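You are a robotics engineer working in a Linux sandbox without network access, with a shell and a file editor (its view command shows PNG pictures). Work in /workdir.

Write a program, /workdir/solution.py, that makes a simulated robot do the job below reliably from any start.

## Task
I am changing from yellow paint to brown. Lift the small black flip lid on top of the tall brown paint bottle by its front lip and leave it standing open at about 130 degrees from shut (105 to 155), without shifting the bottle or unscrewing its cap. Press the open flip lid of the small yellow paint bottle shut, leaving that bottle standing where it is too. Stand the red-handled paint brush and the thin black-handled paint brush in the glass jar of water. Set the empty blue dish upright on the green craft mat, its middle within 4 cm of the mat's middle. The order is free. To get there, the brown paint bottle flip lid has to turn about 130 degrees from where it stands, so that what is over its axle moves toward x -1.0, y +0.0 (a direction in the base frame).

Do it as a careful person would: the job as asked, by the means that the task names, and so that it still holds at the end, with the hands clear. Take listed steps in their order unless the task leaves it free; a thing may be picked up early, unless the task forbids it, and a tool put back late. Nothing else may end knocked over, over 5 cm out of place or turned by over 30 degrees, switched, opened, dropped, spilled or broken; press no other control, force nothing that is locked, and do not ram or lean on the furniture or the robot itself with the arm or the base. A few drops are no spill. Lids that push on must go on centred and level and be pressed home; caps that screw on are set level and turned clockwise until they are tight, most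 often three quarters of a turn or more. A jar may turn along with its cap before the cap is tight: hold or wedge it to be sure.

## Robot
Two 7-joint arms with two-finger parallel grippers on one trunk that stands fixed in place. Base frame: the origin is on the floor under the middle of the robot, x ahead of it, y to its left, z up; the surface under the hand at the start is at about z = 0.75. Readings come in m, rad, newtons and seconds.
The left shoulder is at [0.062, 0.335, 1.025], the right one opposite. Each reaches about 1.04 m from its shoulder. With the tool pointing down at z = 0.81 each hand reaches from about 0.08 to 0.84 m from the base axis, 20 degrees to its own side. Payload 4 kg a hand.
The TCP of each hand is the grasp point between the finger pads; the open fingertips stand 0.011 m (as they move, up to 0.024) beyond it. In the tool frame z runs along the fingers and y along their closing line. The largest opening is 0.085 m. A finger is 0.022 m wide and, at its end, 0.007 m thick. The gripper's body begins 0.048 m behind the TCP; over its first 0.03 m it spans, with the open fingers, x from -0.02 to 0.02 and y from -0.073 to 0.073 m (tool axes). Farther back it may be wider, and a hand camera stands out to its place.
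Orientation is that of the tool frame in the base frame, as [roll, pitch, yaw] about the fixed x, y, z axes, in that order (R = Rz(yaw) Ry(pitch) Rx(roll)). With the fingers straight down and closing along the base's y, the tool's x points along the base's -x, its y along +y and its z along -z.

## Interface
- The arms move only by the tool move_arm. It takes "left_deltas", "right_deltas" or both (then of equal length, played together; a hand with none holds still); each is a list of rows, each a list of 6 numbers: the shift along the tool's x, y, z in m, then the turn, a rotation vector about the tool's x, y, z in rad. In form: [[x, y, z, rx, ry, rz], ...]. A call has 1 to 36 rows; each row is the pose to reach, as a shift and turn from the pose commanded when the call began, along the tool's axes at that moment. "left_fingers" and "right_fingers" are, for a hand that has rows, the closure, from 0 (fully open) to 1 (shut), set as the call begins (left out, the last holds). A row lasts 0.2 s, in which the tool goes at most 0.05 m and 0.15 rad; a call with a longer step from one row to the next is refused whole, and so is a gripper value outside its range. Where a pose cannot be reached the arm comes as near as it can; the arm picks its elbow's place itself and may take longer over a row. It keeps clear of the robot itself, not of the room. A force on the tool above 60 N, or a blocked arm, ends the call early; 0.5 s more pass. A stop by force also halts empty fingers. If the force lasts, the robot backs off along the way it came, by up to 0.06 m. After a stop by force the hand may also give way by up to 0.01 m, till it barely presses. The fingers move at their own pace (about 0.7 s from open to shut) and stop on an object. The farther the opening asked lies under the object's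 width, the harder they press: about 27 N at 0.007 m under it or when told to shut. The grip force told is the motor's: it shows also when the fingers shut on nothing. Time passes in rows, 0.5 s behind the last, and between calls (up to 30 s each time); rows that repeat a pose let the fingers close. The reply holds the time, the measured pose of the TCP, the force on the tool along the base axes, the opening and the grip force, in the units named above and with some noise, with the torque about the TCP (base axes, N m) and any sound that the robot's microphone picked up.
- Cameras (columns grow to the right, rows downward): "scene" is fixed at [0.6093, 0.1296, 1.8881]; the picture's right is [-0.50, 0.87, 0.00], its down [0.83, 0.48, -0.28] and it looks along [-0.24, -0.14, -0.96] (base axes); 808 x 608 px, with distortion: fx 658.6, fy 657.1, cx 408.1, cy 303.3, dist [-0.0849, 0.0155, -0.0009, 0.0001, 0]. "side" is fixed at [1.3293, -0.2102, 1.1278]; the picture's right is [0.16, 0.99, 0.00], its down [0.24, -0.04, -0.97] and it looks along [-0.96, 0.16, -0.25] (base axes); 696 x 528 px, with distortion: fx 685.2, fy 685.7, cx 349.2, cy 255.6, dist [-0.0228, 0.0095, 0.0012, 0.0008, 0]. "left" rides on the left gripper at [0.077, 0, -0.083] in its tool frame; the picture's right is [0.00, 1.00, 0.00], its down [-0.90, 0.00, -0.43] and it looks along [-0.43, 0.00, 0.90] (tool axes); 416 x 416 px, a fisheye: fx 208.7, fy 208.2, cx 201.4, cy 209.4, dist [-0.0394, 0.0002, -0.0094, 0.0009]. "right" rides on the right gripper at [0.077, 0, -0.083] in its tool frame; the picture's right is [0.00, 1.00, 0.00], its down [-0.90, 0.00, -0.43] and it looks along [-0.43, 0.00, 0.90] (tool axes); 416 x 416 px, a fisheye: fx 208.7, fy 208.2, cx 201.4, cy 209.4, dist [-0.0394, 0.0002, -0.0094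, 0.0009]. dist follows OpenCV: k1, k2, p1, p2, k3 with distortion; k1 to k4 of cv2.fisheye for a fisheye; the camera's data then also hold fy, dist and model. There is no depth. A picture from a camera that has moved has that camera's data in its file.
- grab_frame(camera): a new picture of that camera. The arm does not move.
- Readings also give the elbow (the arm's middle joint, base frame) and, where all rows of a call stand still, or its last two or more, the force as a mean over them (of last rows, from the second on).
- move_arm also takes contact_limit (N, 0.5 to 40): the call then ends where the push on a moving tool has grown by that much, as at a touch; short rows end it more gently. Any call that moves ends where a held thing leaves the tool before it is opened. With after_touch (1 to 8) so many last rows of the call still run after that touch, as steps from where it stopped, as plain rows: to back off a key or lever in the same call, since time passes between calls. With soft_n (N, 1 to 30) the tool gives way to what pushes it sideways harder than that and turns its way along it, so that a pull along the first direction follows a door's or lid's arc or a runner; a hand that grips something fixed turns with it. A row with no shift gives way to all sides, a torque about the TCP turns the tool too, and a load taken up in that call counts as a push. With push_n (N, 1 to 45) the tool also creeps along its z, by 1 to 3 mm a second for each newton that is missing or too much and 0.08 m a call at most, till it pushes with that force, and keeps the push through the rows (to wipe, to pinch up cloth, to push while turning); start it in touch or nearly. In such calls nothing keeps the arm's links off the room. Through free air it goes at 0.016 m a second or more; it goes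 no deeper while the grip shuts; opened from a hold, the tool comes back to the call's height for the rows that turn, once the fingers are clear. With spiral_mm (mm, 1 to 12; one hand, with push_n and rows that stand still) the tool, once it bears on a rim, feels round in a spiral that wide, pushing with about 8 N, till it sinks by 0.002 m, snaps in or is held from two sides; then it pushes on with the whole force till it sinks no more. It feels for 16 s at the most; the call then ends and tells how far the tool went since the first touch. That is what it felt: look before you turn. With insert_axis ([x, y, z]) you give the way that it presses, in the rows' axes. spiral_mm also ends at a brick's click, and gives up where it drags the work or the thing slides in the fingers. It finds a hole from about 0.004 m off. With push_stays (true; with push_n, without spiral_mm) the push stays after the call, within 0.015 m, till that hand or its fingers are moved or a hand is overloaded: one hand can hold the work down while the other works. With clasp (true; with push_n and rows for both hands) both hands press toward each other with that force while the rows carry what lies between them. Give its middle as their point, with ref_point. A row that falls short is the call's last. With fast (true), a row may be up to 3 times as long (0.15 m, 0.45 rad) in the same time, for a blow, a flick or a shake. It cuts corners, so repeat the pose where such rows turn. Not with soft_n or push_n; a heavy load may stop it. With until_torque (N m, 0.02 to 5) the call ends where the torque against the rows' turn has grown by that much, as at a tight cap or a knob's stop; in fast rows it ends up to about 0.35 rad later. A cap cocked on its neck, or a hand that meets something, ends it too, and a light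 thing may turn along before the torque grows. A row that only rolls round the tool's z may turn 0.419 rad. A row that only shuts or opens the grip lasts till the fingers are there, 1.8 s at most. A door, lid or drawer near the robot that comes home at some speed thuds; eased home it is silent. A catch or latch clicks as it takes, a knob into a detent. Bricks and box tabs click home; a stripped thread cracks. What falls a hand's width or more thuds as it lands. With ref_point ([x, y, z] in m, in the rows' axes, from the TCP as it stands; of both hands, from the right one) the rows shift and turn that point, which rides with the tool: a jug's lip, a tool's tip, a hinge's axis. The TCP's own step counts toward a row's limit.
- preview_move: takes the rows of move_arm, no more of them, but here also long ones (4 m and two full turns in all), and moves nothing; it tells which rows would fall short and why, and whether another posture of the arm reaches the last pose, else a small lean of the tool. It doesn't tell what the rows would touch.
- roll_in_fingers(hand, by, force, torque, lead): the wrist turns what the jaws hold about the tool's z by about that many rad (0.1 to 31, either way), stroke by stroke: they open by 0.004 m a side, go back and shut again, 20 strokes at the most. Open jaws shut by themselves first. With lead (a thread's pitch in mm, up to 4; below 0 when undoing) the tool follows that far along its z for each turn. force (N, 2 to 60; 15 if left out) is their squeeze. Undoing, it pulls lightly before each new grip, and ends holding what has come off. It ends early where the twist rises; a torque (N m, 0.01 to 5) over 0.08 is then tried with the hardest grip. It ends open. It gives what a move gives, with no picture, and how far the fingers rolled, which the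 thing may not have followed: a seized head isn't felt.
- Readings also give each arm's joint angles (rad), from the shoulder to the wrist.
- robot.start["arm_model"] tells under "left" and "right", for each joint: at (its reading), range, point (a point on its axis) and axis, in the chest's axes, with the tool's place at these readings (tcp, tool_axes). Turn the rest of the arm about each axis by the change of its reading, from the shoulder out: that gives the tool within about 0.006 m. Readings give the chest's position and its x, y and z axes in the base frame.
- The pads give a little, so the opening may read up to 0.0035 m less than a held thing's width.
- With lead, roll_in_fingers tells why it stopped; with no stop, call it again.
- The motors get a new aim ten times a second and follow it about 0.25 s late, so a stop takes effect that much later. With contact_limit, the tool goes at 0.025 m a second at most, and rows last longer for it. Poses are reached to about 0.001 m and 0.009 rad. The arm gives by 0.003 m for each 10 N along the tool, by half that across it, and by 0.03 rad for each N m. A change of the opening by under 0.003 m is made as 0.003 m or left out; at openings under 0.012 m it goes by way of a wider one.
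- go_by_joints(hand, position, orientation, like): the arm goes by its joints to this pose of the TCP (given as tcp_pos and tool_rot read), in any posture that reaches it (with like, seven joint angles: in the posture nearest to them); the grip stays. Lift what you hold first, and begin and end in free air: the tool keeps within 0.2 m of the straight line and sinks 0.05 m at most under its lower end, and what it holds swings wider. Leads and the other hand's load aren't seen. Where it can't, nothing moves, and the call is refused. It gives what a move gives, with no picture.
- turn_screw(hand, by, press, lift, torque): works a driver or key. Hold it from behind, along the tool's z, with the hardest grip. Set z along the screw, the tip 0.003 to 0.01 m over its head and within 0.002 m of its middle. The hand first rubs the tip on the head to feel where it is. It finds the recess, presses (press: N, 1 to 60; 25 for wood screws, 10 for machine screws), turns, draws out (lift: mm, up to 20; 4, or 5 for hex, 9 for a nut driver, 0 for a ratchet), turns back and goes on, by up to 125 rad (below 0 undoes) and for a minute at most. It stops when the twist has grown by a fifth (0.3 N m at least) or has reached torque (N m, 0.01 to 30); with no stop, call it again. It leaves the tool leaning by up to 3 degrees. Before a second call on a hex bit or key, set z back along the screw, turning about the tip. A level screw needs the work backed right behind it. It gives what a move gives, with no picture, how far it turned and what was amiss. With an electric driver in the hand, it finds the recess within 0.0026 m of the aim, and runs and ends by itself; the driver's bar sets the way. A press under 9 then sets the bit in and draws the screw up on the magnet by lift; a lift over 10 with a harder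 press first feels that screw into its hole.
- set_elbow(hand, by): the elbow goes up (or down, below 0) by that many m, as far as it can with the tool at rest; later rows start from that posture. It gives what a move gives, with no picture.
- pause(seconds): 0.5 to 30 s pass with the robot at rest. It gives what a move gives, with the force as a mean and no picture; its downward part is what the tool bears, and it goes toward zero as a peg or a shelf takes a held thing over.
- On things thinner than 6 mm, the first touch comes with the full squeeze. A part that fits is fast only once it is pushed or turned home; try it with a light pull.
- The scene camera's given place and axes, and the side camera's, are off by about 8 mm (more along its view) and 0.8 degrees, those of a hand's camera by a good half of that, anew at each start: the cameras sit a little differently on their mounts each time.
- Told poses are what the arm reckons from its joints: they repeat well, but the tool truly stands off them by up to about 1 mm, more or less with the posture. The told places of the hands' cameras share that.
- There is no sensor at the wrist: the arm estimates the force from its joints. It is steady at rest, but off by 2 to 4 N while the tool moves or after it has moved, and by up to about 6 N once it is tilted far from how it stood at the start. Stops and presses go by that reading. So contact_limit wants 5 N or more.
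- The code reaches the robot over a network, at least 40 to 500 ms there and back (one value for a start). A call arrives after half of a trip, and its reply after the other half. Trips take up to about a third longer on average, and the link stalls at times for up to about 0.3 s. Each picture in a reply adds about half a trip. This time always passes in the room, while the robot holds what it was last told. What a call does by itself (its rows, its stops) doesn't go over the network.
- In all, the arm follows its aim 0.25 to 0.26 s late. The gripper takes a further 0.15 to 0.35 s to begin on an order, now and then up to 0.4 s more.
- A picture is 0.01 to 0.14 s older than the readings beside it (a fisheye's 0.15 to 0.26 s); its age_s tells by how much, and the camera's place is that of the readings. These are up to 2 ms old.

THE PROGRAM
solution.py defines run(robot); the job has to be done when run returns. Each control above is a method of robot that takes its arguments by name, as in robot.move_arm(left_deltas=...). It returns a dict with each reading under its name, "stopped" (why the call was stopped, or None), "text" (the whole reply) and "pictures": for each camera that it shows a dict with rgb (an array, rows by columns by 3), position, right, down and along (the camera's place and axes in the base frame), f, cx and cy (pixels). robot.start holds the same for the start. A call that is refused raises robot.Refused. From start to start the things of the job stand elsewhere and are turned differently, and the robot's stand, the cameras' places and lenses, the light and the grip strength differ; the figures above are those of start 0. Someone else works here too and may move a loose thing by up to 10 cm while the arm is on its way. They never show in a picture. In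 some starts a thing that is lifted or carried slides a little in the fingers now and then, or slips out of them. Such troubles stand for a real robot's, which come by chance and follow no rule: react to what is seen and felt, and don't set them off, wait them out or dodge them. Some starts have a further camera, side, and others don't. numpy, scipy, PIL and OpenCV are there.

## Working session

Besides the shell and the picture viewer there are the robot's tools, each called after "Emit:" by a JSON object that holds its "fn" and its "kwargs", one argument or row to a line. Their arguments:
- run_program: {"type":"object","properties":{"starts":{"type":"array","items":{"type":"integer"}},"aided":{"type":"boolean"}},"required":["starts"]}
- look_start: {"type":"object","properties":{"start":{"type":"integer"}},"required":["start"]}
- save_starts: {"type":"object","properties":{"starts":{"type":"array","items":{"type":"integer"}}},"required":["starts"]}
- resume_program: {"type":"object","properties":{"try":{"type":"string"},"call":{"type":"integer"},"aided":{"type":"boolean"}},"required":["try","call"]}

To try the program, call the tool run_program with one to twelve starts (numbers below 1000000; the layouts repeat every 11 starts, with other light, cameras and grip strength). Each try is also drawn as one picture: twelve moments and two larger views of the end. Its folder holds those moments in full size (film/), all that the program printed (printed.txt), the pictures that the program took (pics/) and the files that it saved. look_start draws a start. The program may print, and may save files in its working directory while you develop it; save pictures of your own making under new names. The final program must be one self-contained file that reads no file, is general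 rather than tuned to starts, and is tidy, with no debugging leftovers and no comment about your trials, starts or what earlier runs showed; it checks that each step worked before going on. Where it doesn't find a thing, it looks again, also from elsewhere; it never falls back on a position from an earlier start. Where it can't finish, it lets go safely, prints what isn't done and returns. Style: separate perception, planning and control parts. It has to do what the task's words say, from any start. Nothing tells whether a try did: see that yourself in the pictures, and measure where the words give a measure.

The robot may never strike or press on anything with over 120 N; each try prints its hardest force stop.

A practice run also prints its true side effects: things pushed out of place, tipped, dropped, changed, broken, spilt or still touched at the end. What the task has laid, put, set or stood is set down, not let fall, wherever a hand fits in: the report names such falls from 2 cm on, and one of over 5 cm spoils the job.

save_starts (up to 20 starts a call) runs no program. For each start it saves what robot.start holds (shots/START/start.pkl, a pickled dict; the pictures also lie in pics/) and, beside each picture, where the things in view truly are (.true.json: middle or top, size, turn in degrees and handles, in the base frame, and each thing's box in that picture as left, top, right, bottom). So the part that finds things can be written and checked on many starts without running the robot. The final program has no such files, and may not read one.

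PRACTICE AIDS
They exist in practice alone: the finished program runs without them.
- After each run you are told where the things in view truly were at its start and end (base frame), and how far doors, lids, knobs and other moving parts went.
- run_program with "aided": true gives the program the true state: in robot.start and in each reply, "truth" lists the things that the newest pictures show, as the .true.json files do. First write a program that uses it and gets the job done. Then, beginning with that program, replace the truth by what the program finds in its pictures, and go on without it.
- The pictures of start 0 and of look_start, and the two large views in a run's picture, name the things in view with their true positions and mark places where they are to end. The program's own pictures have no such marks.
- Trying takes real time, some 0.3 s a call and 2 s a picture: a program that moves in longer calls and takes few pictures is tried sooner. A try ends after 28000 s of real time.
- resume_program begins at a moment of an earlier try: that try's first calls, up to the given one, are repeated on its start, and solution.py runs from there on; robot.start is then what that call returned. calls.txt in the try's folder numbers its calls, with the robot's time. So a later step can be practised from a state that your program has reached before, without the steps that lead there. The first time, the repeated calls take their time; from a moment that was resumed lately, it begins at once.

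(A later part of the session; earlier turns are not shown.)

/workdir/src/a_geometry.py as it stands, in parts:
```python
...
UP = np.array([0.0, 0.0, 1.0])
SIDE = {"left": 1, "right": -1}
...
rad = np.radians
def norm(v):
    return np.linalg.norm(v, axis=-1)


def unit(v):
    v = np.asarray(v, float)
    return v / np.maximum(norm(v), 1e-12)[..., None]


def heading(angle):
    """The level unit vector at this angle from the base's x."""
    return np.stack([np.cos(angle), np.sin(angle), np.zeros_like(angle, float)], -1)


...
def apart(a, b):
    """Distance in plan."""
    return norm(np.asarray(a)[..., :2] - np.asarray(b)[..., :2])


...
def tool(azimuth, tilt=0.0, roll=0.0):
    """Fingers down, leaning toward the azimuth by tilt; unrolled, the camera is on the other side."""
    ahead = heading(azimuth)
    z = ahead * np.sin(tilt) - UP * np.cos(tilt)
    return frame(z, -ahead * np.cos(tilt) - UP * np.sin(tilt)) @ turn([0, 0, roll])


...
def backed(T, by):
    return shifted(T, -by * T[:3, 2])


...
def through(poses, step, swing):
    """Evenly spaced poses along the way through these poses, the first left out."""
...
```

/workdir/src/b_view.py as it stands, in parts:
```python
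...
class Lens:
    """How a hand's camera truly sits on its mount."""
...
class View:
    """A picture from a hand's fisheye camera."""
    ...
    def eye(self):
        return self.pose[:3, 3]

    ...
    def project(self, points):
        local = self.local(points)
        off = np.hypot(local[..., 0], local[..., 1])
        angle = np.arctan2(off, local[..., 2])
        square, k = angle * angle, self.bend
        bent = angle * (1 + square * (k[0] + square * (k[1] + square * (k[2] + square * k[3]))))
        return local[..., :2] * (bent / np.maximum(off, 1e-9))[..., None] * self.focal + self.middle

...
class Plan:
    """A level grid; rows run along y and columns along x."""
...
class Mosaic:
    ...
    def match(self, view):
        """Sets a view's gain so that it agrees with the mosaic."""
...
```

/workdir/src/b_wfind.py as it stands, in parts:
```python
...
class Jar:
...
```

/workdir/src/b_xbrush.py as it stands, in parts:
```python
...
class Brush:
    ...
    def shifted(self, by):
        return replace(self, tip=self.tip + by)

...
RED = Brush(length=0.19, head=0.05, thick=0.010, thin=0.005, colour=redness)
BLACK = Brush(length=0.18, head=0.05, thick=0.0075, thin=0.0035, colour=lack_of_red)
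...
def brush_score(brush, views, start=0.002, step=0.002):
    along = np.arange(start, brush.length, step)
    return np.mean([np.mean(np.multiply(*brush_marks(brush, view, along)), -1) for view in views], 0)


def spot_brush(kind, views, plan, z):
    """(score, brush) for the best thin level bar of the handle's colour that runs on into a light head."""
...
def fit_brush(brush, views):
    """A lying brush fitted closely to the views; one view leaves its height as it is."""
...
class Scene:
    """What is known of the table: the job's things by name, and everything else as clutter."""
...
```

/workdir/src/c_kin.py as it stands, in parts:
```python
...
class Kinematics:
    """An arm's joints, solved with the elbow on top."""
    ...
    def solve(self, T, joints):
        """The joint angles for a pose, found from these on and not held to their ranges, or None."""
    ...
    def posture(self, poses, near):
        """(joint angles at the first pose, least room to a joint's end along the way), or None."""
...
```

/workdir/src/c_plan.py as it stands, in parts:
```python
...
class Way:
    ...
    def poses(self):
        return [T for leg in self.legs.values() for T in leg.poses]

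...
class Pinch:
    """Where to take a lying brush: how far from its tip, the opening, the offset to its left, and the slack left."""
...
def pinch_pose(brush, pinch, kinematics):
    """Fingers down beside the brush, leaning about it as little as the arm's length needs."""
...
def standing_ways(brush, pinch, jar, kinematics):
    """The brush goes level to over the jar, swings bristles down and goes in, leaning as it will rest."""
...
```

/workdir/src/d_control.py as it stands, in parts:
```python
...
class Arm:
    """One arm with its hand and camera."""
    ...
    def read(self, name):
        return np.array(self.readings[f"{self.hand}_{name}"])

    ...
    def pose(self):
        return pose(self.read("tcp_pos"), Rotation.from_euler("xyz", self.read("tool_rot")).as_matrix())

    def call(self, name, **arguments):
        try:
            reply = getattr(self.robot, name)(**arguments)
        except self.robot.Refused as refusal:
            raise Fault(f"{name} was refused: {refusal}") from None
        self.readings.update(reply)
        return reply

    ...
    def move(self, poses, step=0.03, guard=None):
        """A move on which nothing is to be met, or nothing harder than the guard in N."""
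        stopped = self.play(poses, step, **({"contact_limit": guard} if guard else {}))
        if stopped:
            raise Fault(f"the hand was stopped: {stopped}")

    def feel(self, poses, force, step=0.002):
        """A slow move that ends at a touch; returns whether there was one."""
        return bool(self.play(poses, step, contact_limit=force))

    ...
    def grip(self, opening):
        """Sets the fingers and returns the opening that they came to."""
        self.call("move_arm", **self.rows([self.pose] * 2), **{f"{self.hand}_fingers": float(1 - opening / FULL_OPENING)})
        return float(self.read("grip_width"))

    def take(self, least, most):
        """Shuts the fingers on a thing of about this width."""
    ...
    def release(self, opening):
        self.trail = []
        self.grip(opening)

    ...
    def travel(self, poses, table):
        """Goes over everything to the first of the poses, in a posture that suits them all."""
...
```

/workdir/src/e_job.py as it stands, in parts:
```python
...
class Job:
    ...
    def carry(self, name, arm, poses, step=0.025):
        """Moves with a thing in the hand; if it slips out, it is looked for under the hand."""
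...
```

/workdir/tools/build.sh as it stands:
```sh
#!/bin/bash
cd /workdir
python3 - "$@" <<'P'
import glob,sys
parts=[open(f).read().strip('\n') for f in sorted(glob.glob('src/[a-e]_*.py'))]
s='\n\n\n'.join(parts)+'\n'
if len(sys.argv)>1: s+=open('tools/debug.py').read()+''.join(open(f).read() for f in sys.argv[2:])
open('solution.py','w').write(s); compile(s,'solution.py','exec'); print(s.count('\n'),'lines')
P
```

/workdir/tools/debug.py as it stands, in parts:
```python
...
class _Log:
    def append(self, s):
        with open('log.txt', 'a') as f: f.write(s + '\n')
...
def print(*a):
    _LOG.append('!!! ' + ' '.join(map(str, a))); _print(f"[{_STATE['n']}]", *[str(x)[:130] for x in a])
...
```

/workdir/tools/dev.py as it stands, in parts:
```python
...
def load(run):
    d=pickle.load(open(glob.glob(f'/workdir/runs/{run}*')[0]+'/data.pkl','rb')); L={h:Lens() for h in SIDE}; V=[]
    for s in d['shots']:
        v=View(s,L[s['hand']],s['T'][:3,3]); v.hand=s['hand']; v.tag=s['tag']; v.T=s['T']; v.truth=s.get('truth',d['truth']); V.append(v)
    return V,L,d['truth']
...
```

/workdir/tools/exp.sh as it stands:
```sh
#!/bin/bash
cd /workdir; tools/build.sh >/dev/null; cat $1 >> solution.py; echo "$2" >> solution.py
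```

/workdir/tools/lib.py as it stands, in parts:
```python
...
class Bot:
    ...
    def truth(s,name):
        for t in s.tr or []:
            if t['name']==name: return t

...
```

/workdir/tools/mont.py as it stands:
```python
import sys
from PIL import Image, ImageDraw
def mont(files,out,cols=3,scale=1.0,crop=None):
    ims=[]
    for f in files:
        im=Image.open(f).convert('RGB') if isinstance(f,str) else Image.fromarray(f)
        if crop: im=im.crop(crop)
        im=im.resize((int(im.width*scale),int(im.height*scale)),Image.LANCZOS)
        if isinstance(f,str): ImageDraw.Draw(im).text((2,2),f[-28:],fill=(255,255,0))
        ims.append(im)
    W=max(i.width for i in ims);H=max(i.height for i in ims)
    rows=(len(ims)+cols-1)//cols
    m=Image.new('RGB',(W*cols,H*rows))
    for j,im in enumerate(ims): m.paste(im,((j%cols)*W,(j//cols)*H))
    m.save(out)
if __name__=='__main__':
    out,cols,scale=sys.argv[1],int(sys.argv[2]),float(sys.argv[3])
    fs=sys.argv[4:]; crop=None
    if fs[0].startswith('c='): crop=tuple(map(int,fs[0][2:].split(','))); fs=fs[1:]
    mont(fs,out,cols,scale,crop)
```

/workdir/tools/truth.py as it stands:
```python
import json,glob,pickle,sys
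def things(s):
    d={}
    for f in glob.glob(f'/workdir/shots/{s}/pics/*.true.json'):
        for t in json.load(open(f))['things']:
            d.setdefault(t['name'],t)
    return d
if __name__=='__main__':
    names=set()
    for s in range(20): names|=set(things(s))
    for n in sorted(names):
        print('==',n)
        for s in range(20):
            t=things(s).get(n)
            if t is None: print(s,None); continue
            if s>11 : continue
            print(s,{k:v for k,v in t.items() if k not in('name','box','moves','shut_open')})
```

View /workdir/runs/016_start102/film.png

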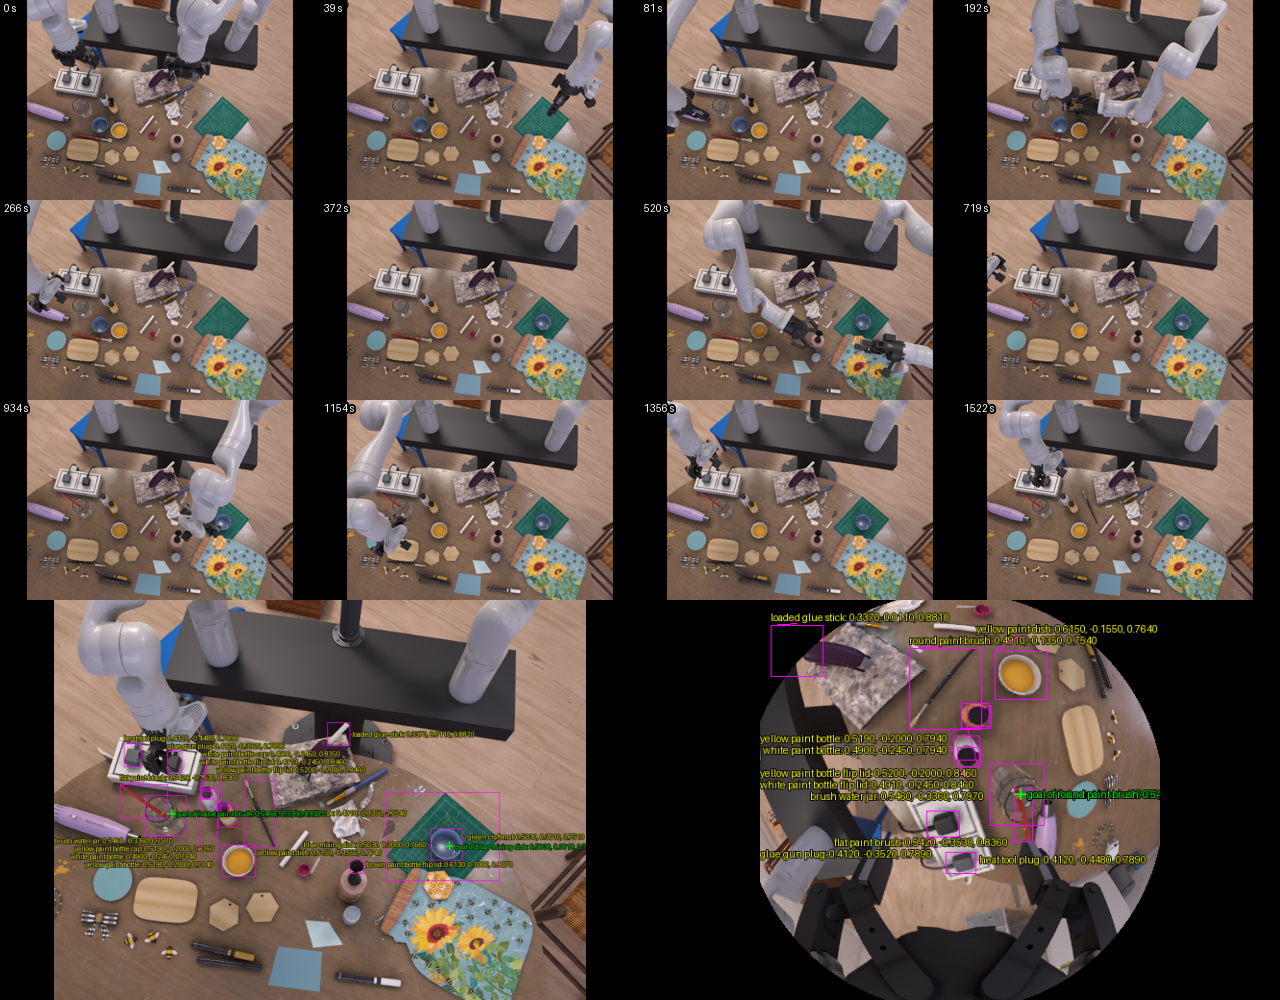

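```bash
cd /workdir; cat tools/dev.py | head -70; ls shots | head -30; ls runs/016_start58; cat > /tmp/k1.py <<'E'
import sys,pickle,glob
sys.path.insert(0,'/workdir')
exec('\n\n'.join(open(f).read() for f in sorted(glob.glob('/workdir/src/[a-e]_*.py'))))
np.set_printoptions(precision=2,suppress=True,linewidth=200)
st=pickle.load(open(sorted(glob.glob('/workdir/shots/*/start.pkl'))[0],'rb'))
K={h:Kinematics(st,h) for h in SIDE}; k=K['right']; print(k.low,k.high)
brush=replace(BLACK,tip=np.array([0.43,-0.1803,0.7545]),axis=unit([0.8567,0.5158,0]))
jar=Jar(np.array([0.5455,-0.3375,0.7505])); p=Pinch(0.124,0.0175,0,0.012)
n=0
for w in standing_ways(brush,p,jar,K):
    if w.hand=='right' and norm(w.poses[-1][:3,2]-[-0.22,-0.9,-0.37])<0.1 and apart(w.poses[-1][:3,3],[0.549,-0.292])<0.005:
        r=k.posture(w.poses,np.zeros(7)); print(w.cost,r)
        if r:
            q=r[0]
            for T in through(w.poses,0.1,0.4): q=k.solve(T,q); print(q,T[:3,3],T[:3,2])
            break
E
python3 /tmp/k1.py
```

```text
import pickle,glob,sys,time,os
os.chdir('/workdir')
for f in sorted(glob.glob('/workdir/src/[a-c]_*.py')): exec(compile(open(f).read(),f,'exec'))
sys.path.insert(0,'/workdir/tools')
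from mont import mont
from truth import things as _things
np.set_printoptions(precision=4,suppress=True,linewidth=170)
def load(run):
    d=pickle.load(open(glob.glob(f'/workdir/runs/{run}*')[0]+'/data.pkl','rb')); L={h:Lens() for h in SIDE}; V=[]
    for s in d['shots']:
        v=View(s,L[s['hand']],s['T'][:3,3]); v.hand=s['hand']; v.tag=s['tag']; v.T=s['T']; v.truth=s.get('truth',d['truth']); V.append(v)
    return V,L,d['truth']
RUNS=['010_start33','010_start36','010_start38','010_start41','009_start22','009_start30']
def u8(a): return np.clip(a,0,255).astype(np.uint8)
def prep(run,fresh=False):
    f=f'/tmp/cal2_{run}.pkl'; V,L,tr=load(run); S=[v for v in V if v.tag=='survey']
    if fresh or not os.path.exists(f):
        tb=calibrate(S,0.75); M=Mosaic(S,tb)
        for v in V: M.match(v)
        pickle.dump((tb,{h:l.mount for h,l in L.items()},[(v.nudge,v.gain) for v in V],M.colours,M.count),open(f,'wb'))
    tb,ls,ns,col,cnt=pickle.load(open(f,'rb'))
    for h in L: L[h].mount=ls[h]
    for v,n in zip(V,ns): v.nudge,v.gain=n
    M=Mosaic.__new__(Mosaic); M.table=tb; M.plan=Plan(WORKSPACE[0], np.add(WORKSPACE[1], 0.1), 0.002); M.floor=M.plan.points(tb+0.002); M.colours,M.count=col,cnt
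    return V,S,M,tr,tb
def top(im): return np.ascontiguousarray(u8(im).swapaxes(0,1))
def cm(a): return top(cv2.applyColorMap(u8(a*255),cv2.COLORMAP_TURBO)[...,::-1])
import json
from PIL import Image
def pics(run,limit=140):
    """views from the run's pics folder (numbered as taken)"""
    L={h:Lens() for h in SIDE}; V=[]
    fs=sorted(glob.glob(glob.glob(f'/workdir/runs/{run}*')[0]+'/pics/*.json'),key=lambda f:int(os.path.basename(f).split('_')[0]))
    for f in fs:
        n,h=os.path.basename(f)[:-5].split('_')[:2]
        if int(n)==0 or h not in SIDE: continue
        p=json.load(open(f)); p['rgb']=np.array(Image.open(f[:-5]+'.png').convert('RGB'))
        R=frame(p['along'],p['right'])@CAMERA[:3,:3].T
        v=View(p,L[h],np.array(p['position'])-R@CAMERA[:3,3]); v.hand=h; v.n=int(n); V.append(v)
        if len(V)>=limit: break
    return V
def scene(run,limit=140):
    V=pics(run,limit); f=f'/tmp/sc_{run}.pkl'
    if not os.path.exists(f):
        sc=Scene(V[:16],0.75); pickle.dump((sc,[(v.lens.mount,v.nudge,v.gain) for v in V[:16]]),open(f,'wb'))
    sc,st=pickle.load(open(f,'rb'))
    for v,(m,n,g) in zip(V,st): v.lens.mount,v.nudge,v.gain=m,n,g
    for v in V[16:]: sc.mosaic.match(v)
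    return sc,V
def crop(v,p,r,size=200,solids=(),gain=True):
    m=v.project(np.array(p,float)); s=2*r/norm(np.array(p)-v.eye)*v.focal[0]/size; c=m-s*size/2
    px=(c+s*np.indices((size,size))[::-1].transpose(1,2,0)).astype(np.float32)
    im=np.ascontiguousarray(u8(cv2.remap(v.raw,px,None,cv2.INTER_CUBIC)*v.gain))
    for S in solids: cv2.polylines(im,[cv2.convexHull(np.round((v.project(S)-c)/s).astype(np.int32))],True,(0,255,0),1)
    cv2.putText(im,str(v.n),(2,12),0,0.4,(255,255,0),1)
    return im
def groups(run,sc,V,point,height,tol=0.11):
    """consecutive close views round a point, loaded from pics"""
    d=glob.glob(f'/workdir/runs/{run}*')[0]+'/pics/'; lens={v.hand:v.lens for v in V}; out=[]; last=-9
    fs=sorted(glob.glob(d+'*.json'),key=lambda f:int(os.path.basename(f).split('_')[0])); k=0
    for f in fs:
        n,h=os.path.basename(f)[:-5].split('_')[:2]; k+=1
        if int(n)==0 or h not in SIDE: continue
        p=json.load(open(f)); e=np.array(p['position'])
        if abs(e[2]-sc.table-height)>0.008 or apart(e,point)>tol: continue
        p['rgb']=np.array(Image.open(f[:-5]+'.png').convert('RGB')); R=frame(p['along'],p['right'])@CAMERA[:3,:3].T
        v=View(p,lens[h],e-R@CAMERA[:3,3]); v.hand=h; v.n=int(n); sc.mosaic.match(v)
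        if k!=last+1 or len(out[-1])==4: out.append([])
        out[-1].append(v); last=k
    return [g for g in out if len(g)==4]
0
1
10
11
12
13
14
15
16
17
18
19
2
3
4
5
6
7
8
9
calls.txt
data.pkl
film
film.png
log.txt
pics
printed.txt
solution.py
[-3.05 -2.2  -3.05  0.03 -3.05 -2.04 -3.05] [3.05 2.2  3.05 2.53 3.05 2.04 3.05]
0.005926990816987242 None
0.008544984694978736 (array([ 0.42,  0.69,  0.  ,  1.51, -0.  ,  0.94, -3.02]), np.float64(0.03518091820368641))
[ 0.42  0.82  0.    1.57 -0.    0.75 -3.02] [ 0.54 -0.12  0.77] [ 0.  0. -1.]
[ 0.42  0.76  0.    1.56 -0.    0.82 -3.02] [ 0.54 -0.12  0.8 ] [ 0.  0. -1.]
[ 0.42  0.67  0.    1.5  -0.    0.97 -3.02] [ 0.54 -0.12  0.87] [ 0.  0. -1.]
[ 0.42  0.6   0.    1.41 -0.    1.14 -3.02] [ 0.54 -0.12  0.93] [ 0.  0. -1.]
[ 0.42  0.6   0.    1.41 -0.    1.14 -3.02] [ 0.54 -0.12  0.93] [ 0.  0. -1.]
[ 0.39  0.58  0.    1.44  0.    1.13 -2.74] [ 0.54 -0.13  0.93] [ 0.  0. -1.]
[ 0.35  0.56  0.    1.46  0.    1.12 -2.46] [ 0.54 -0.15  0.93] [ 0.  0. -1.]
[ 0.32  0.54  0.    1.49  0.    1.11 -2.18] [ 0.53 -0.17  0.94] [ 0.  0. -1.]
[ 0.28  0.53  0.    1.51  0.    1.11 -1.9 ] [ 0.53 -0.19  0.94] [ 0.  0. -1.]
[ 0.25  0.52  0.    1.52  0.    1.1  -1.62] [ 0.53 -0.21  0.94] [ 0.  0. -1.]
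[ 0.21  0.5   0.    1.54  0.    1.1  -1.34] [ 0.53 -0.23  0.94] [ 0.  0. -1.]
[ 0.17  0.49  0.    1.55  0.    1.1  -1.06] [ 0.53 -0.25  0.94] [ 0.  0. -1.]
[ 0.14  0.48  0.    1.56  0.    1.1  -0.77] [ 0.53 -0.26  0.94] [ 0.  0. -1.]
[ 0.1   0.48  0.    1.57  0.    1.1  -0.49] [ 0.53 -0.28  0.95] [ 0.  0. -1.]
[ 0.06  0.47  0.    1.57  0.    1.1  -0.2 ] [ 0.53 -0.3   0.95] [ 0.  0. -1.]
[0.02 0.47 0.   1.58 0.   1.1  0.08] [ 0.53 -0.32  0.95] [ 0.  0. -1.]
[-0.02  0.46  0.    1.57  0.    1.11  0.36] [ 0.53 -0.34  0.95] [ 0.  0. -1.]
[-0.06  0.46  0.    1.57  0.    1.11  0.65] [ 0.53 -0.36  0.95] [ 0.  0. -1.]
[-0.1   0.46  0.    1.56  0.    1.12  0.93] [ 0.53 -0.38  0.95] [ 0.  0. -1.]
[-0.14  0.46  0.    1.56  0.    1.12  1.22] [ 0.53 -0.39  0.96] [ 0.  0. -1.]
[-0.18  0.47  0.    1.54  0.    1.13  1.5 ] [ 0.53 -0.41  0.96] [ 0.  0. -1.]
[-0.18  0.47  0.    1.54  0.    1.13  1.5 ] [ 0.53 -0.41  0.96] [ 0.  0. -1.]
[0.1  0.53 0.   1.47 0.39 1.3  1.1 ] [ 0.53 -0.4   0.97] [-0.09 -0.37 -0.92]
[0.3  0.69 0.   1.36 0.65 1.57 0.86] [ 0.53 -0.38  0.98] [-0.17 -0.69 -0.7 ]
[0.43 0.9  0.   1.25 0.86 1.85 0.75] [ 0.53 -0.36  1.  ] [-0.22 -0.9  -0.37]
[0.43 0.9  0.   1.25 0.86 1.85 0.75] [ 0.53 -0.36  1.  ] [-0.22 -0.9  -0.37]
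[0.43 0.94 0.   1.26 0.85 1.81 0.71] [ 0.53 -0.36  0.97] [-0.22 -0.9  -0.37]
[0.45 1.11 0.   1.22 0.81 1.74 0.6 ] [ 0.54 -0.35  0.88] [-0.22 -0.9  -0.37]
[0.45 1.11 0.   1.22 0.81 1.74 0.6 ] [ 0.54 -0.35  0.88] [-0.22 -0.9  -0.37]
[0.51 1.15 0.   1.03 0.79 1.88 0.68] [ 0.55 -0.29  0.9 ] [-0.22 -0.9  -0.37]
```

```bash
cd /workdir; for r in 016_start102 016_start101 016_start103 016_start58; do echo $r; grep -A1 "HELD \(round\|flat\|blue\)" runs/$r/log.txt | python3 -c "
import sys,re
last=None; out=[]
L=[l for l in sys.stdin]
for i,l in enumerate(L):
    if 'HELD' in l and not 'yello' in l:
        nxt=next((x for x in L[i+1:i+4] if re.match(r'\d+ t',x)),'')
        if 'carry' in nxt or 'take>grip' in nxt or 'release' in nxt or '>feel' in nxt and 'take_brush' not in nxt: out.append(nxt.split()[0]+':'+re.sub(r'\s+',' ',l.strip()[5:]).replace('.','').replace('tilt ',''))
print(' | '.join(out[:48]))"; done; grep -n "round~ush" runs/016_start102/log.txt | sed -n 1,6p | cut -c1-160
```

```text
016_start102
141:flat [14 62 29] 90 | 141:blue [-3 0 14] 0 | 142:blue [-3 0 14] 0 | 143:blue [-3 -0 14] 0 | 144:blue [-3 0 14] 0 | 318:flat [58 -0 20] 90 | 319:flat [57 0 20] 89 | 322:flat [58 -0 20] 89 | 322:flat [58 -0 20] 157 | 325:flat [57 0 20] 157 | 325:flat [58 0 20] 158 | 326:flat [58 0 20] 157 | 365:round [54 0 21] 89 | 714:round [48 -0 27] 90 | 715:round [48 -3 25] 89 | 753:round [50 0 21] 89 | 754:round [50 0 21] 89 | 755:round [51 0 22] 89 | 756:round [50 -0 21] 90
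016_start101
141:flat [13 63 29] 90 | 141:blue [-4 -0 14] 0 | 142:blue [-4 -0 14] 0 | 143:blue [-4 0 14] 0 | 144:blue [-5 0 14] 0 | 273:flat [62 1 20] 90 | 274:flat [62 0 20] 90 | 277:flat [62 0 20] 90 | 277:flat [62 -0 20] 158 | 280:flat [61 0 20] 158 | 280:flat [62 0 20] 158 | 281:flat [62 -0 20] 157 | 320:round [54 -0 20] 90 | 321:round [53 -0 20] 89 | 322:round [54 0 20] 89 | 361:round [36 -0 20] 89 | 362:round [36 0 20] 89 | 365:round [36 0 21] 89 | 365:round [35 -0 20] 157 | 368:round [35 -0 21] 157 | 368:round [36 0 21] 157 | 369:flat [36 18 21] 149 | 369:round [36 -0 21] 157
016_start103
186:flat [28 56 33] 90 | 186:blue [-4 0 14] 0 | 187:blue [-3 0 13] 0 | 188:blue [-3 -0 13] 0 | 189:blue [-4 -0 13] 0 | 361:flat [62 -0 21] 90 | 362:flat [62 -0 20] 90 | 365:flat [62 -0 21] 90 | 365:flat [62 1 20] 158 | 368:flat [62 0 19] 158 | 368:flat [65 0 20] 158 | 369:flat [64 0 18] 157 | 408:round [53 0 21] 89 | 409:round [54 0 22] 89 | 410:round [53 -0 20] 89 | 449:round [37 -0 21] 89 | 450:round [36 -1 21] 90 | 451:round [36 -0 20] 89 | 454:round [36 -1 21] 89 | 454:round [36 1 21] 158 | 457:round [36 1 21] 158 | 457:round [36 1 21] 157 | 458:flat [ 38 -18 21] 149 | 458:round [36 0 20] 156
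016_start58
141:flat [28 54 33] 90 | 141:blue [-5 -1 14] 0 | 142:blue [-5 -1 15] 1 | 143:blue [-5 0 14] 0 | 144:blue [-6 -0 15] 0 | 317:flat [63 -1 21] 90 | 318:flat [64 -1 21] 89 | 321:flat [63 -1 20] 89 | 321:flat [63 -1 19] 157 | 324:flat [64 -1 19] 157 | 324:flat [64 -1 20] 158 | 325:flat [64 -1 19] 157 | 364:round [55 1 23] 89 | 365:round [54 -1 23] 89 | 366:round [54 -1 22] 89 | 367:round [54 -1 22] 90 | 519:round [36 1 22] 89 | 522:round [36 -0 22] 89 | 522:round [36 -0 22] 164 | 525:round [36 0 21] 164 | 525:round [36 0 22] 164 | 526:flat [81 -7 4] 150 | 526:round [36 0 23] 167 | 710:round [35 1 21] 89 | 713:round [36 1 22] 89 | 713:round [36 1 21] 164 | 716:round [36 1 21] 164 | 716:round [36 1 22] 165 | 717:flat [80 7 3] 149 | 717:round [36 1 22] 164 | 789:round [36 1 22] 89 | 792:round [36 0 22] 89 | 792:round [36 0 21] 164 | 795:round [36 0 21] 164 | 795:round [36 1 21] 165 | 796:flat [80 9 3] 149 | 796:round [36 1 22] 164
343:      TRUE round~ush [0.778, -0.275, 0.754] 89; woode~bee [0.835, -0.265, 0.753] 0; woode~bee [0.81, -0.31, 0.753] 0; woode~bee [0.825, -0.355, 0.753] 0
346:      TRUE round~ush [0.782, -0.271, 0.754] 89; woode~bee [0.835, -0.265, 0.753] 0; woode~bee [0.81, -0.31, 0.753] 0; woode~bee [0.825, -0.355, 0.753] 0; ba
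630:      TRUE round~ush [0.78, -0.271, 0.754] 90; woode~bee [0.835, -0.265, 0.753] 0; woode~bee [0.81, -0.31, 0.753] 0; woode~bee [0.825, -0.355, 0.753] 0
633:      TRUE round~ush [0.783, -0.271, 0.754] 89; woode~bee [0.835, -0.265, 0.753] 0; woode~bee [0.81, -0.31, 0.753] 0; woode~bee [0.825, -0.355, 0.753] 0
691:      TRUE round~ush [0.545, -0.158, 0.895] 89
694:      TRUE round~ush [0.491, -0.135, 0.775] 89
```

```bash
cd /workdir; cat > tools/dv.py <<'E'
import pickle,glob,sys,time,os
os.chdir('/workdir')
for f in sorted(glob.glob('/workdir/src/[a-e]_*.py')): exec(compile(open(f).read(),f,'exec'))
sys.path.insert(0,'/workdir/tools')
from mont import mont
from PIL import Image
np.set_printoptions(precision=4,suppress=True,linewidth=170)
def u8(a): return np.clip(a,0,255).astype(np.uint8)
def load(run):
    d=pickle.load(open(glob.glob(f'/workdir/runs/{run}*')[0]+'/data.pkl','rb')); L={h:Lens() for h in SIDE}; V=[]
    for s in d['shots']:
        s['rgb']=cv2.imdecode(s['rgb'],1)
        v=View(s,L[s['hand']],s['T'][:3,3]); v.hand=s['hand']; v.tag=s['tag']; v.T=s['T']; v.truth=s['truth']; v.n=s['n']; v.things=s.get('things'); v.width=s['width']
        if s.get('things'): v.gain=s['gain']; L[s['hand']].mount=s['mount']
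        V.append(v)
    return V
def scene(run,fresh=False):
    V=load(run); f=f'/tmp/sc2_{run}.pkl'; S=[v for v in V if not v.things]
    if fresh or not os.path.exists(f):
        for v in V: v.lens.mount=np.eye(4)
        sc=Scene(S,0.75); pickle.dump((sc,[(v.lens.mount,v.nudge,v.gain) for v in S]),open(f,'wb'))
    sc,st=pickle.load(open(f,'rb'))
    for v,(m,n,g) in zip(S,st): v.lens.mount,v.nudge,v.gain=m,n,g
    return sc,V
def kin():
    st=pickle.load(open('/workdir/shots/0/start.pkl','rb')); return {h:Kinematics(st,h) for h in SIDE}
def crop(v,p,r,size=200,solids=()):
    m=v.project(np.array(p,float)); s=2*r/norm(np.array(p)-v.eye)*v.focal[0]/size; c=m-s*size/2
    px=(c+s*np.indices((size,size))[::-1].transpose(1,2,0)).astype(np.float32)
    im=np.ascontiguousarray(u8(cv2.remap(v.raw,px,None,cv2.INTER_CUBIC)*v.gain))
    for S in solids: cv2.polylines(im,[cv2.convexHull(np.round((v.project(S)-c)/s).astype(np.int32))],True,(0,255,0),1)
    cv2.putText(im,str(v.n),(2,12),0,0.4,(255,255,0),1)
    return im
def sheet(ims,cols,name='/workdir/view/s.png'):
    ims=list(ims); ims+=[np.zeros_like(ims[0])]*(-len(ims)%cols)
    Image.fromarray(np.vstack([np.hstack(ims[i:i+cols]) for i in range(0,len(ims),cols)])).save(name)
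E
cat > /tmp/a1.py <<'E'
exec(open('/workdir/tools/dv.py').read())
V=load('016_start102')
W=[v for v in V if 368<v.n<700 and 'stand_brush' in v.tag and apart(v.eye,[0.775,-0.26])<0.13]
print([(v.n,v.tag[-18:]) for v in W]); print(W[0].truth['round paint brush'])
sheet([crop(v,[0.775,-0.27,0.755],0.12,300) for v in W[:4]+W[-4:]],4)
G=W[:4]
for rise in (0.004,0.015,0.03):
    plan=Plan(np.array([0.767,-0.224]),np.add(0.2,0.045),0.0015)
    s,b=spot_brush(BLACK,G,plan,0.7504+rise); near=[v for v in G if apart(v.eye,b.foot)<0.2]
    b2=fit_brush(b,near) if near else b; print(rise,s,b.tip,b.axis,b2.tip,b2.axis,near and brush_score(b2,near))
E
python3 /tmp/a1.py
```

```text
[(385, 'ind>look>look>look'), (388, 'ind>look>look>look'), (391, 'ind>look>look>look'), (394, 'ind>look>look>look'), (399, 'ind>look>look>look'), (402, 'ind>look>look>look'), (405, 'ind>look>look>look'), (408, 'ind>look>look>look'), (450, 'vey>look>look>look'), (463, 'ind>look>look>look'), (466, 'ind>look>look>look'), (469, 'ind>look>look>look'), (472, 'ind>look>look>look'), (532, 'vey>look>look>look'), (547, 'ind>look>look>look'), (550, 'ind>look>look>look'), (553, 'ind>look>look>look'), (556, 'ind>look>look>look'), (617, 'ind>look>look>look'), (620, 'ind>look>look>look'), (623, 'ind>look>look>look'), (626, 'ind>look>look>look'), (631, 'ind>look>look>look'), (634, 'ind>look>look>look'), (637, 'ind>look>look>look'), (640, 'ind>look>look>look'), (682, 'vey>look>look>look'), (695, 'ind>look>look>look'), (698, 'ind>look>look>look')]
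{'name': 'round paint brush', 'centre': [0.782, -0.271, 0.754], 'size': [0.008, 0.008, 0.18], 'yaw': 1.0, 'tilt': 89, 'foot_top_z': [0.747, 0.76]}
0.004 0.4491534 [ 0.8009 -0.4428  0.7544] [-0.1392  0.9903  0.    ] [ 0.8024 -0.4419  0.7566] [-0.1579  0.9871 -0.0279] 0.45887932
0.015 0.4551142 [ 0.7732 -0.1823  0.7654] [ 0.0698 -0.9976 -0.    ] [ 0.7727 -0.1843  0.7654] [ 0.0647 -0.9979  0.0041] 0.6270686
0.03 0.46265924 [ 0.7717 -0.1824  0.7804] [ 0.0698 -0.9976 -0.    ] [ 0.772  -0.1855  0.7751] [ 0.0734 -0.9897 -0.1228] 0.6409365
```

View /workdir/view/s.png

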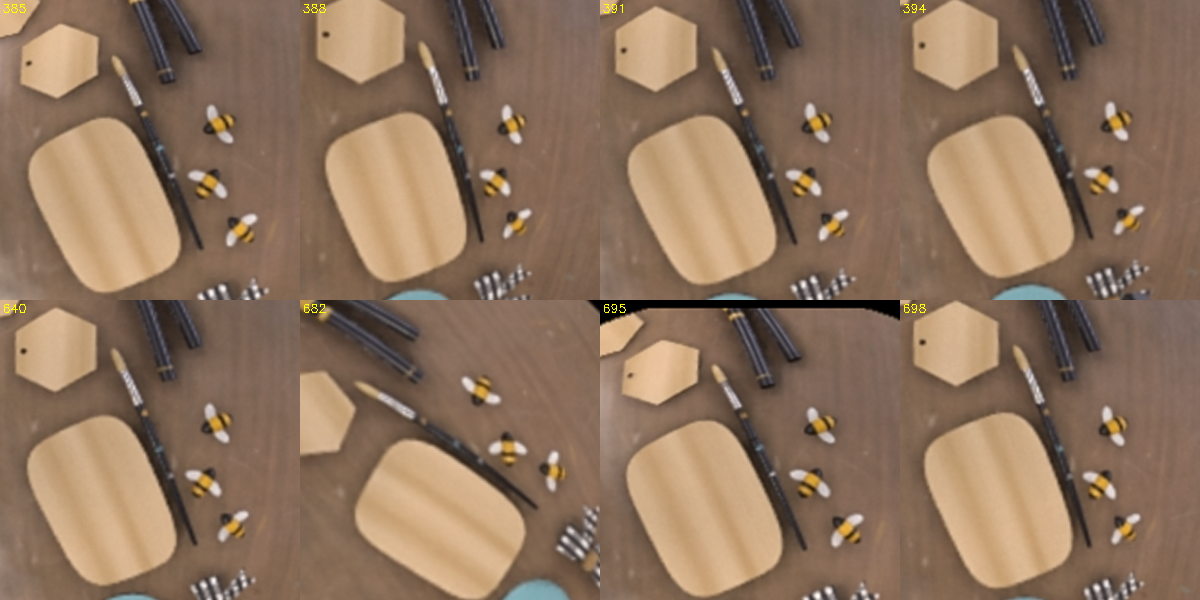

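```bash
cd /workdir; python3 - <<'E'
import collections
t=0; S=collections.Counter(); N=collections.Counter()
for l in open('runs/016_start101/calls.txt'):
    p=l.split()
    try: tt=float(p[1])
    except: continue
    S[p[3]]+=tt-t; N[p[3]]+=1; t=tt
print({k:(N[k],round(S[k])) for k in S})
E
grep -v "TRUE\|HELD" runs/016_start101/log.txt | grep "go_b\|#" | awk '{ if ($1=="#") print "   ", $2,$3,$4,$NF; else print $1,$2,$3,$5}' | sed 's/>travel>swing//; s/stand_brush/sb/' | tr '\n' ';' | cut -c1-6000
```

```text
{'go_by_joints': (55, 290), 'pause': (104, 147), 'grab_frame': (104, 44), 'move_arm': (170, 424), 'preview_move': (8, 3)}
1 t9 r survey>park;2 t12 l survey;5 t19 l survey;8 t24 l survey;11 t29 l survey;14 t35 l survey;17 t39 l survey;20 t45 l survey;23 t55 l survey;26 t60 l survey>park;27 t65 r survey;30 t71 r survey;33 t77 r survey;36 t81 r survey;39 t87 r survey;42 t91 r survey;45 t97 r survey;48 t107 r survey;51 t142 r yellow_is_shut>lid_swing>find;    find yellow bottle (0s);    lid_swing yellow bottle (2s);    plan right cost (0s);    plan left cost (0s);65 t164 r shut_lid>steadied>park;67 t175 l shut_lid>steadied>begin;71 t189 r shut_lid>steadied>begin;90 t234 l yellow_is_shut>lid_swing>find>park;92 t246 r yellow_is_shut>lid_swing>find;    find yellow bottle (0s);    lid_swing yellow bottle (2s);106 t268 r dish_is_on_mat>find>park;108 t273 l dish_is_on_mat>find;    find mat {'foot': (0s);120 t290 l dish_is_on_mat>find>park;121 t293 r dish_is_on_mat>find;    find dish {'foot': (0s);    plan right cost (2s);135 t316 r move_dish>begin;148 t351 r dish_is_on_mat>find>park;149 t354 l dish_is_on_mat>find;    find mat {'foot': (0s);161 t370 l dish_is_on_mat>find;    find dish {'foot': (0s);175 t388 l brown_is_open>lid_swing>find;    find brown bottle (0s);    lid_swing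 brown bottle (1s);    plan left cost (0s);    plan right cost (0s);189 t409 l open_brown>steadied>park;191 t419 r open_brown>steadied>begin;194 t427 l open_brown>steadied>begin;222 t490 r brown_is_open>lid_swing>find>park;223 t495 l brown_is_open>lid_swing>find;    find brown bottle (0s);    lid_swing brown bottle (1s);237 t516 l is_standing>find>park;239 t521 r is_standing>find;    find jar {'foot': (1s);    is_standing red brush (1s);251 t537 r sb>find;    find red brush (2s);    best_pinch 0.156 open (0s);    plan right cost (0s);265 t557 r sb>take_brush>begin;    best_pinch 0.156 open (0s);286 t603 r is_standing>find;    find jar {'foot': (1s);    is_standing red brush (2s);    find jar {'foot': (0s);    is_standing black brush (1s);298 t623 r sb>find;    find black brush (2s);    best_pinch 0.156 open (0s);    best_pinch 0.036 open (0s);    plan right cost (9s);312 t660 r sb>lay_clear>take_brush>begin;    best_pinch 0.036 open (0s);327 t706 r is_standing>find;    find jar {'foot': (1s);    is_standing black brush (1s);339 t722 r sb>find;    find black brush (2s);    best_pinch 0.124 open (0s);    plan right cost (14s);353 t758 r sb>take_brush>begin;    best_pinch 0.124 open (0s);374 t808 r is_standing>find;    find jar {'foot': (1s);    is_standing black brush (1s);386 t824 r yellow_is_shut>lid_swing>find;    find yellow bottle (0s);    lid_swing yellow bottle (1s);400 t847 r dish_is_on_mat>find>park;401 t850 l dish_is_on_mat>find;    find mat {'foot': (0s);413 t867 l dish_is_on_mat>find;    find dish {'foot': (0s);427 t887 l brown_is_open>lid_swing>find;    find brown bottle (0s);    lid_swing brown bottle (1s);    find jar {'foot': (0s);    is_standing red brush (1s);    find jar {'foot': (0s);    is_standing black brush (1s);441 t910 l park;
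```

```bash
cd /workdir; cat > tools/exp_slide.py <<'E'


def run(robot):
    rd=dict(robot.start); A=Arm(robot,'right',rd); T={t['name']:t for t in rd['truth']}
    c=np.array(T['flat paint brush']['centre']); brush=replace(RED,tip=c+[0,0.095,0],axis=np.array([0,-1.,0]))
    p=Pinch(0.156,0.018,0,0.01); g=pinch_pose(brush,p,A.kinematics); out=[]
    def note(tag):
        t={t['name']:t for t in rd.get('truth') or []}.get('flat paint brush')
        if t:
            up=np.degrees(np.arccos(A.pose[2,0]))
            out.append('%s%s%+.0f'%(tag,str((carry(np.linalg.inv(A.pose),t['centre'])*1000).round().astype(int).tolist()).replace(' ',''),t['tilt']-up))
    try:
        A.travel([backed(g,0.08),g],0.7504); A.grip(0.018); A.call('grab_frame',camera='right')
        A.move([backed(g,0.025)],0.015); A.feel([backed(g,-0.007)],5); A.take(0.002,0.013); note('take')
        hi=shifted(g,UP*0.22); ahead=heading(rad(-100)); up=pose(hi[:3,3]+UP*0.05,tool(rad(-100),rad(68)))
        for k in range(2):
            for i,P in enumerate([shifted(g,UP*0.05),hi,shifted(hi,[-0.1,0,0]),up,shifted(up,[-0.05,0,0]),hi]):
                A.move([P],0.025); note('')
    except Fault as f: out.append('FAULT '+str(f)[:30]+' z%.2f'%A.pose[2,3])
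    o=[out[0]]+[x for a,x in zip(out,out[1:])]; print(' '.join(o))
    try:
        if A.trail: A.move([shifted(g,UP*0.01)]); A.feel([g],5); A.release(0.02)
    except Fault: pass
E
tools/exp.sh tools/exp_slide.py ""
```

```text
(no output)
```

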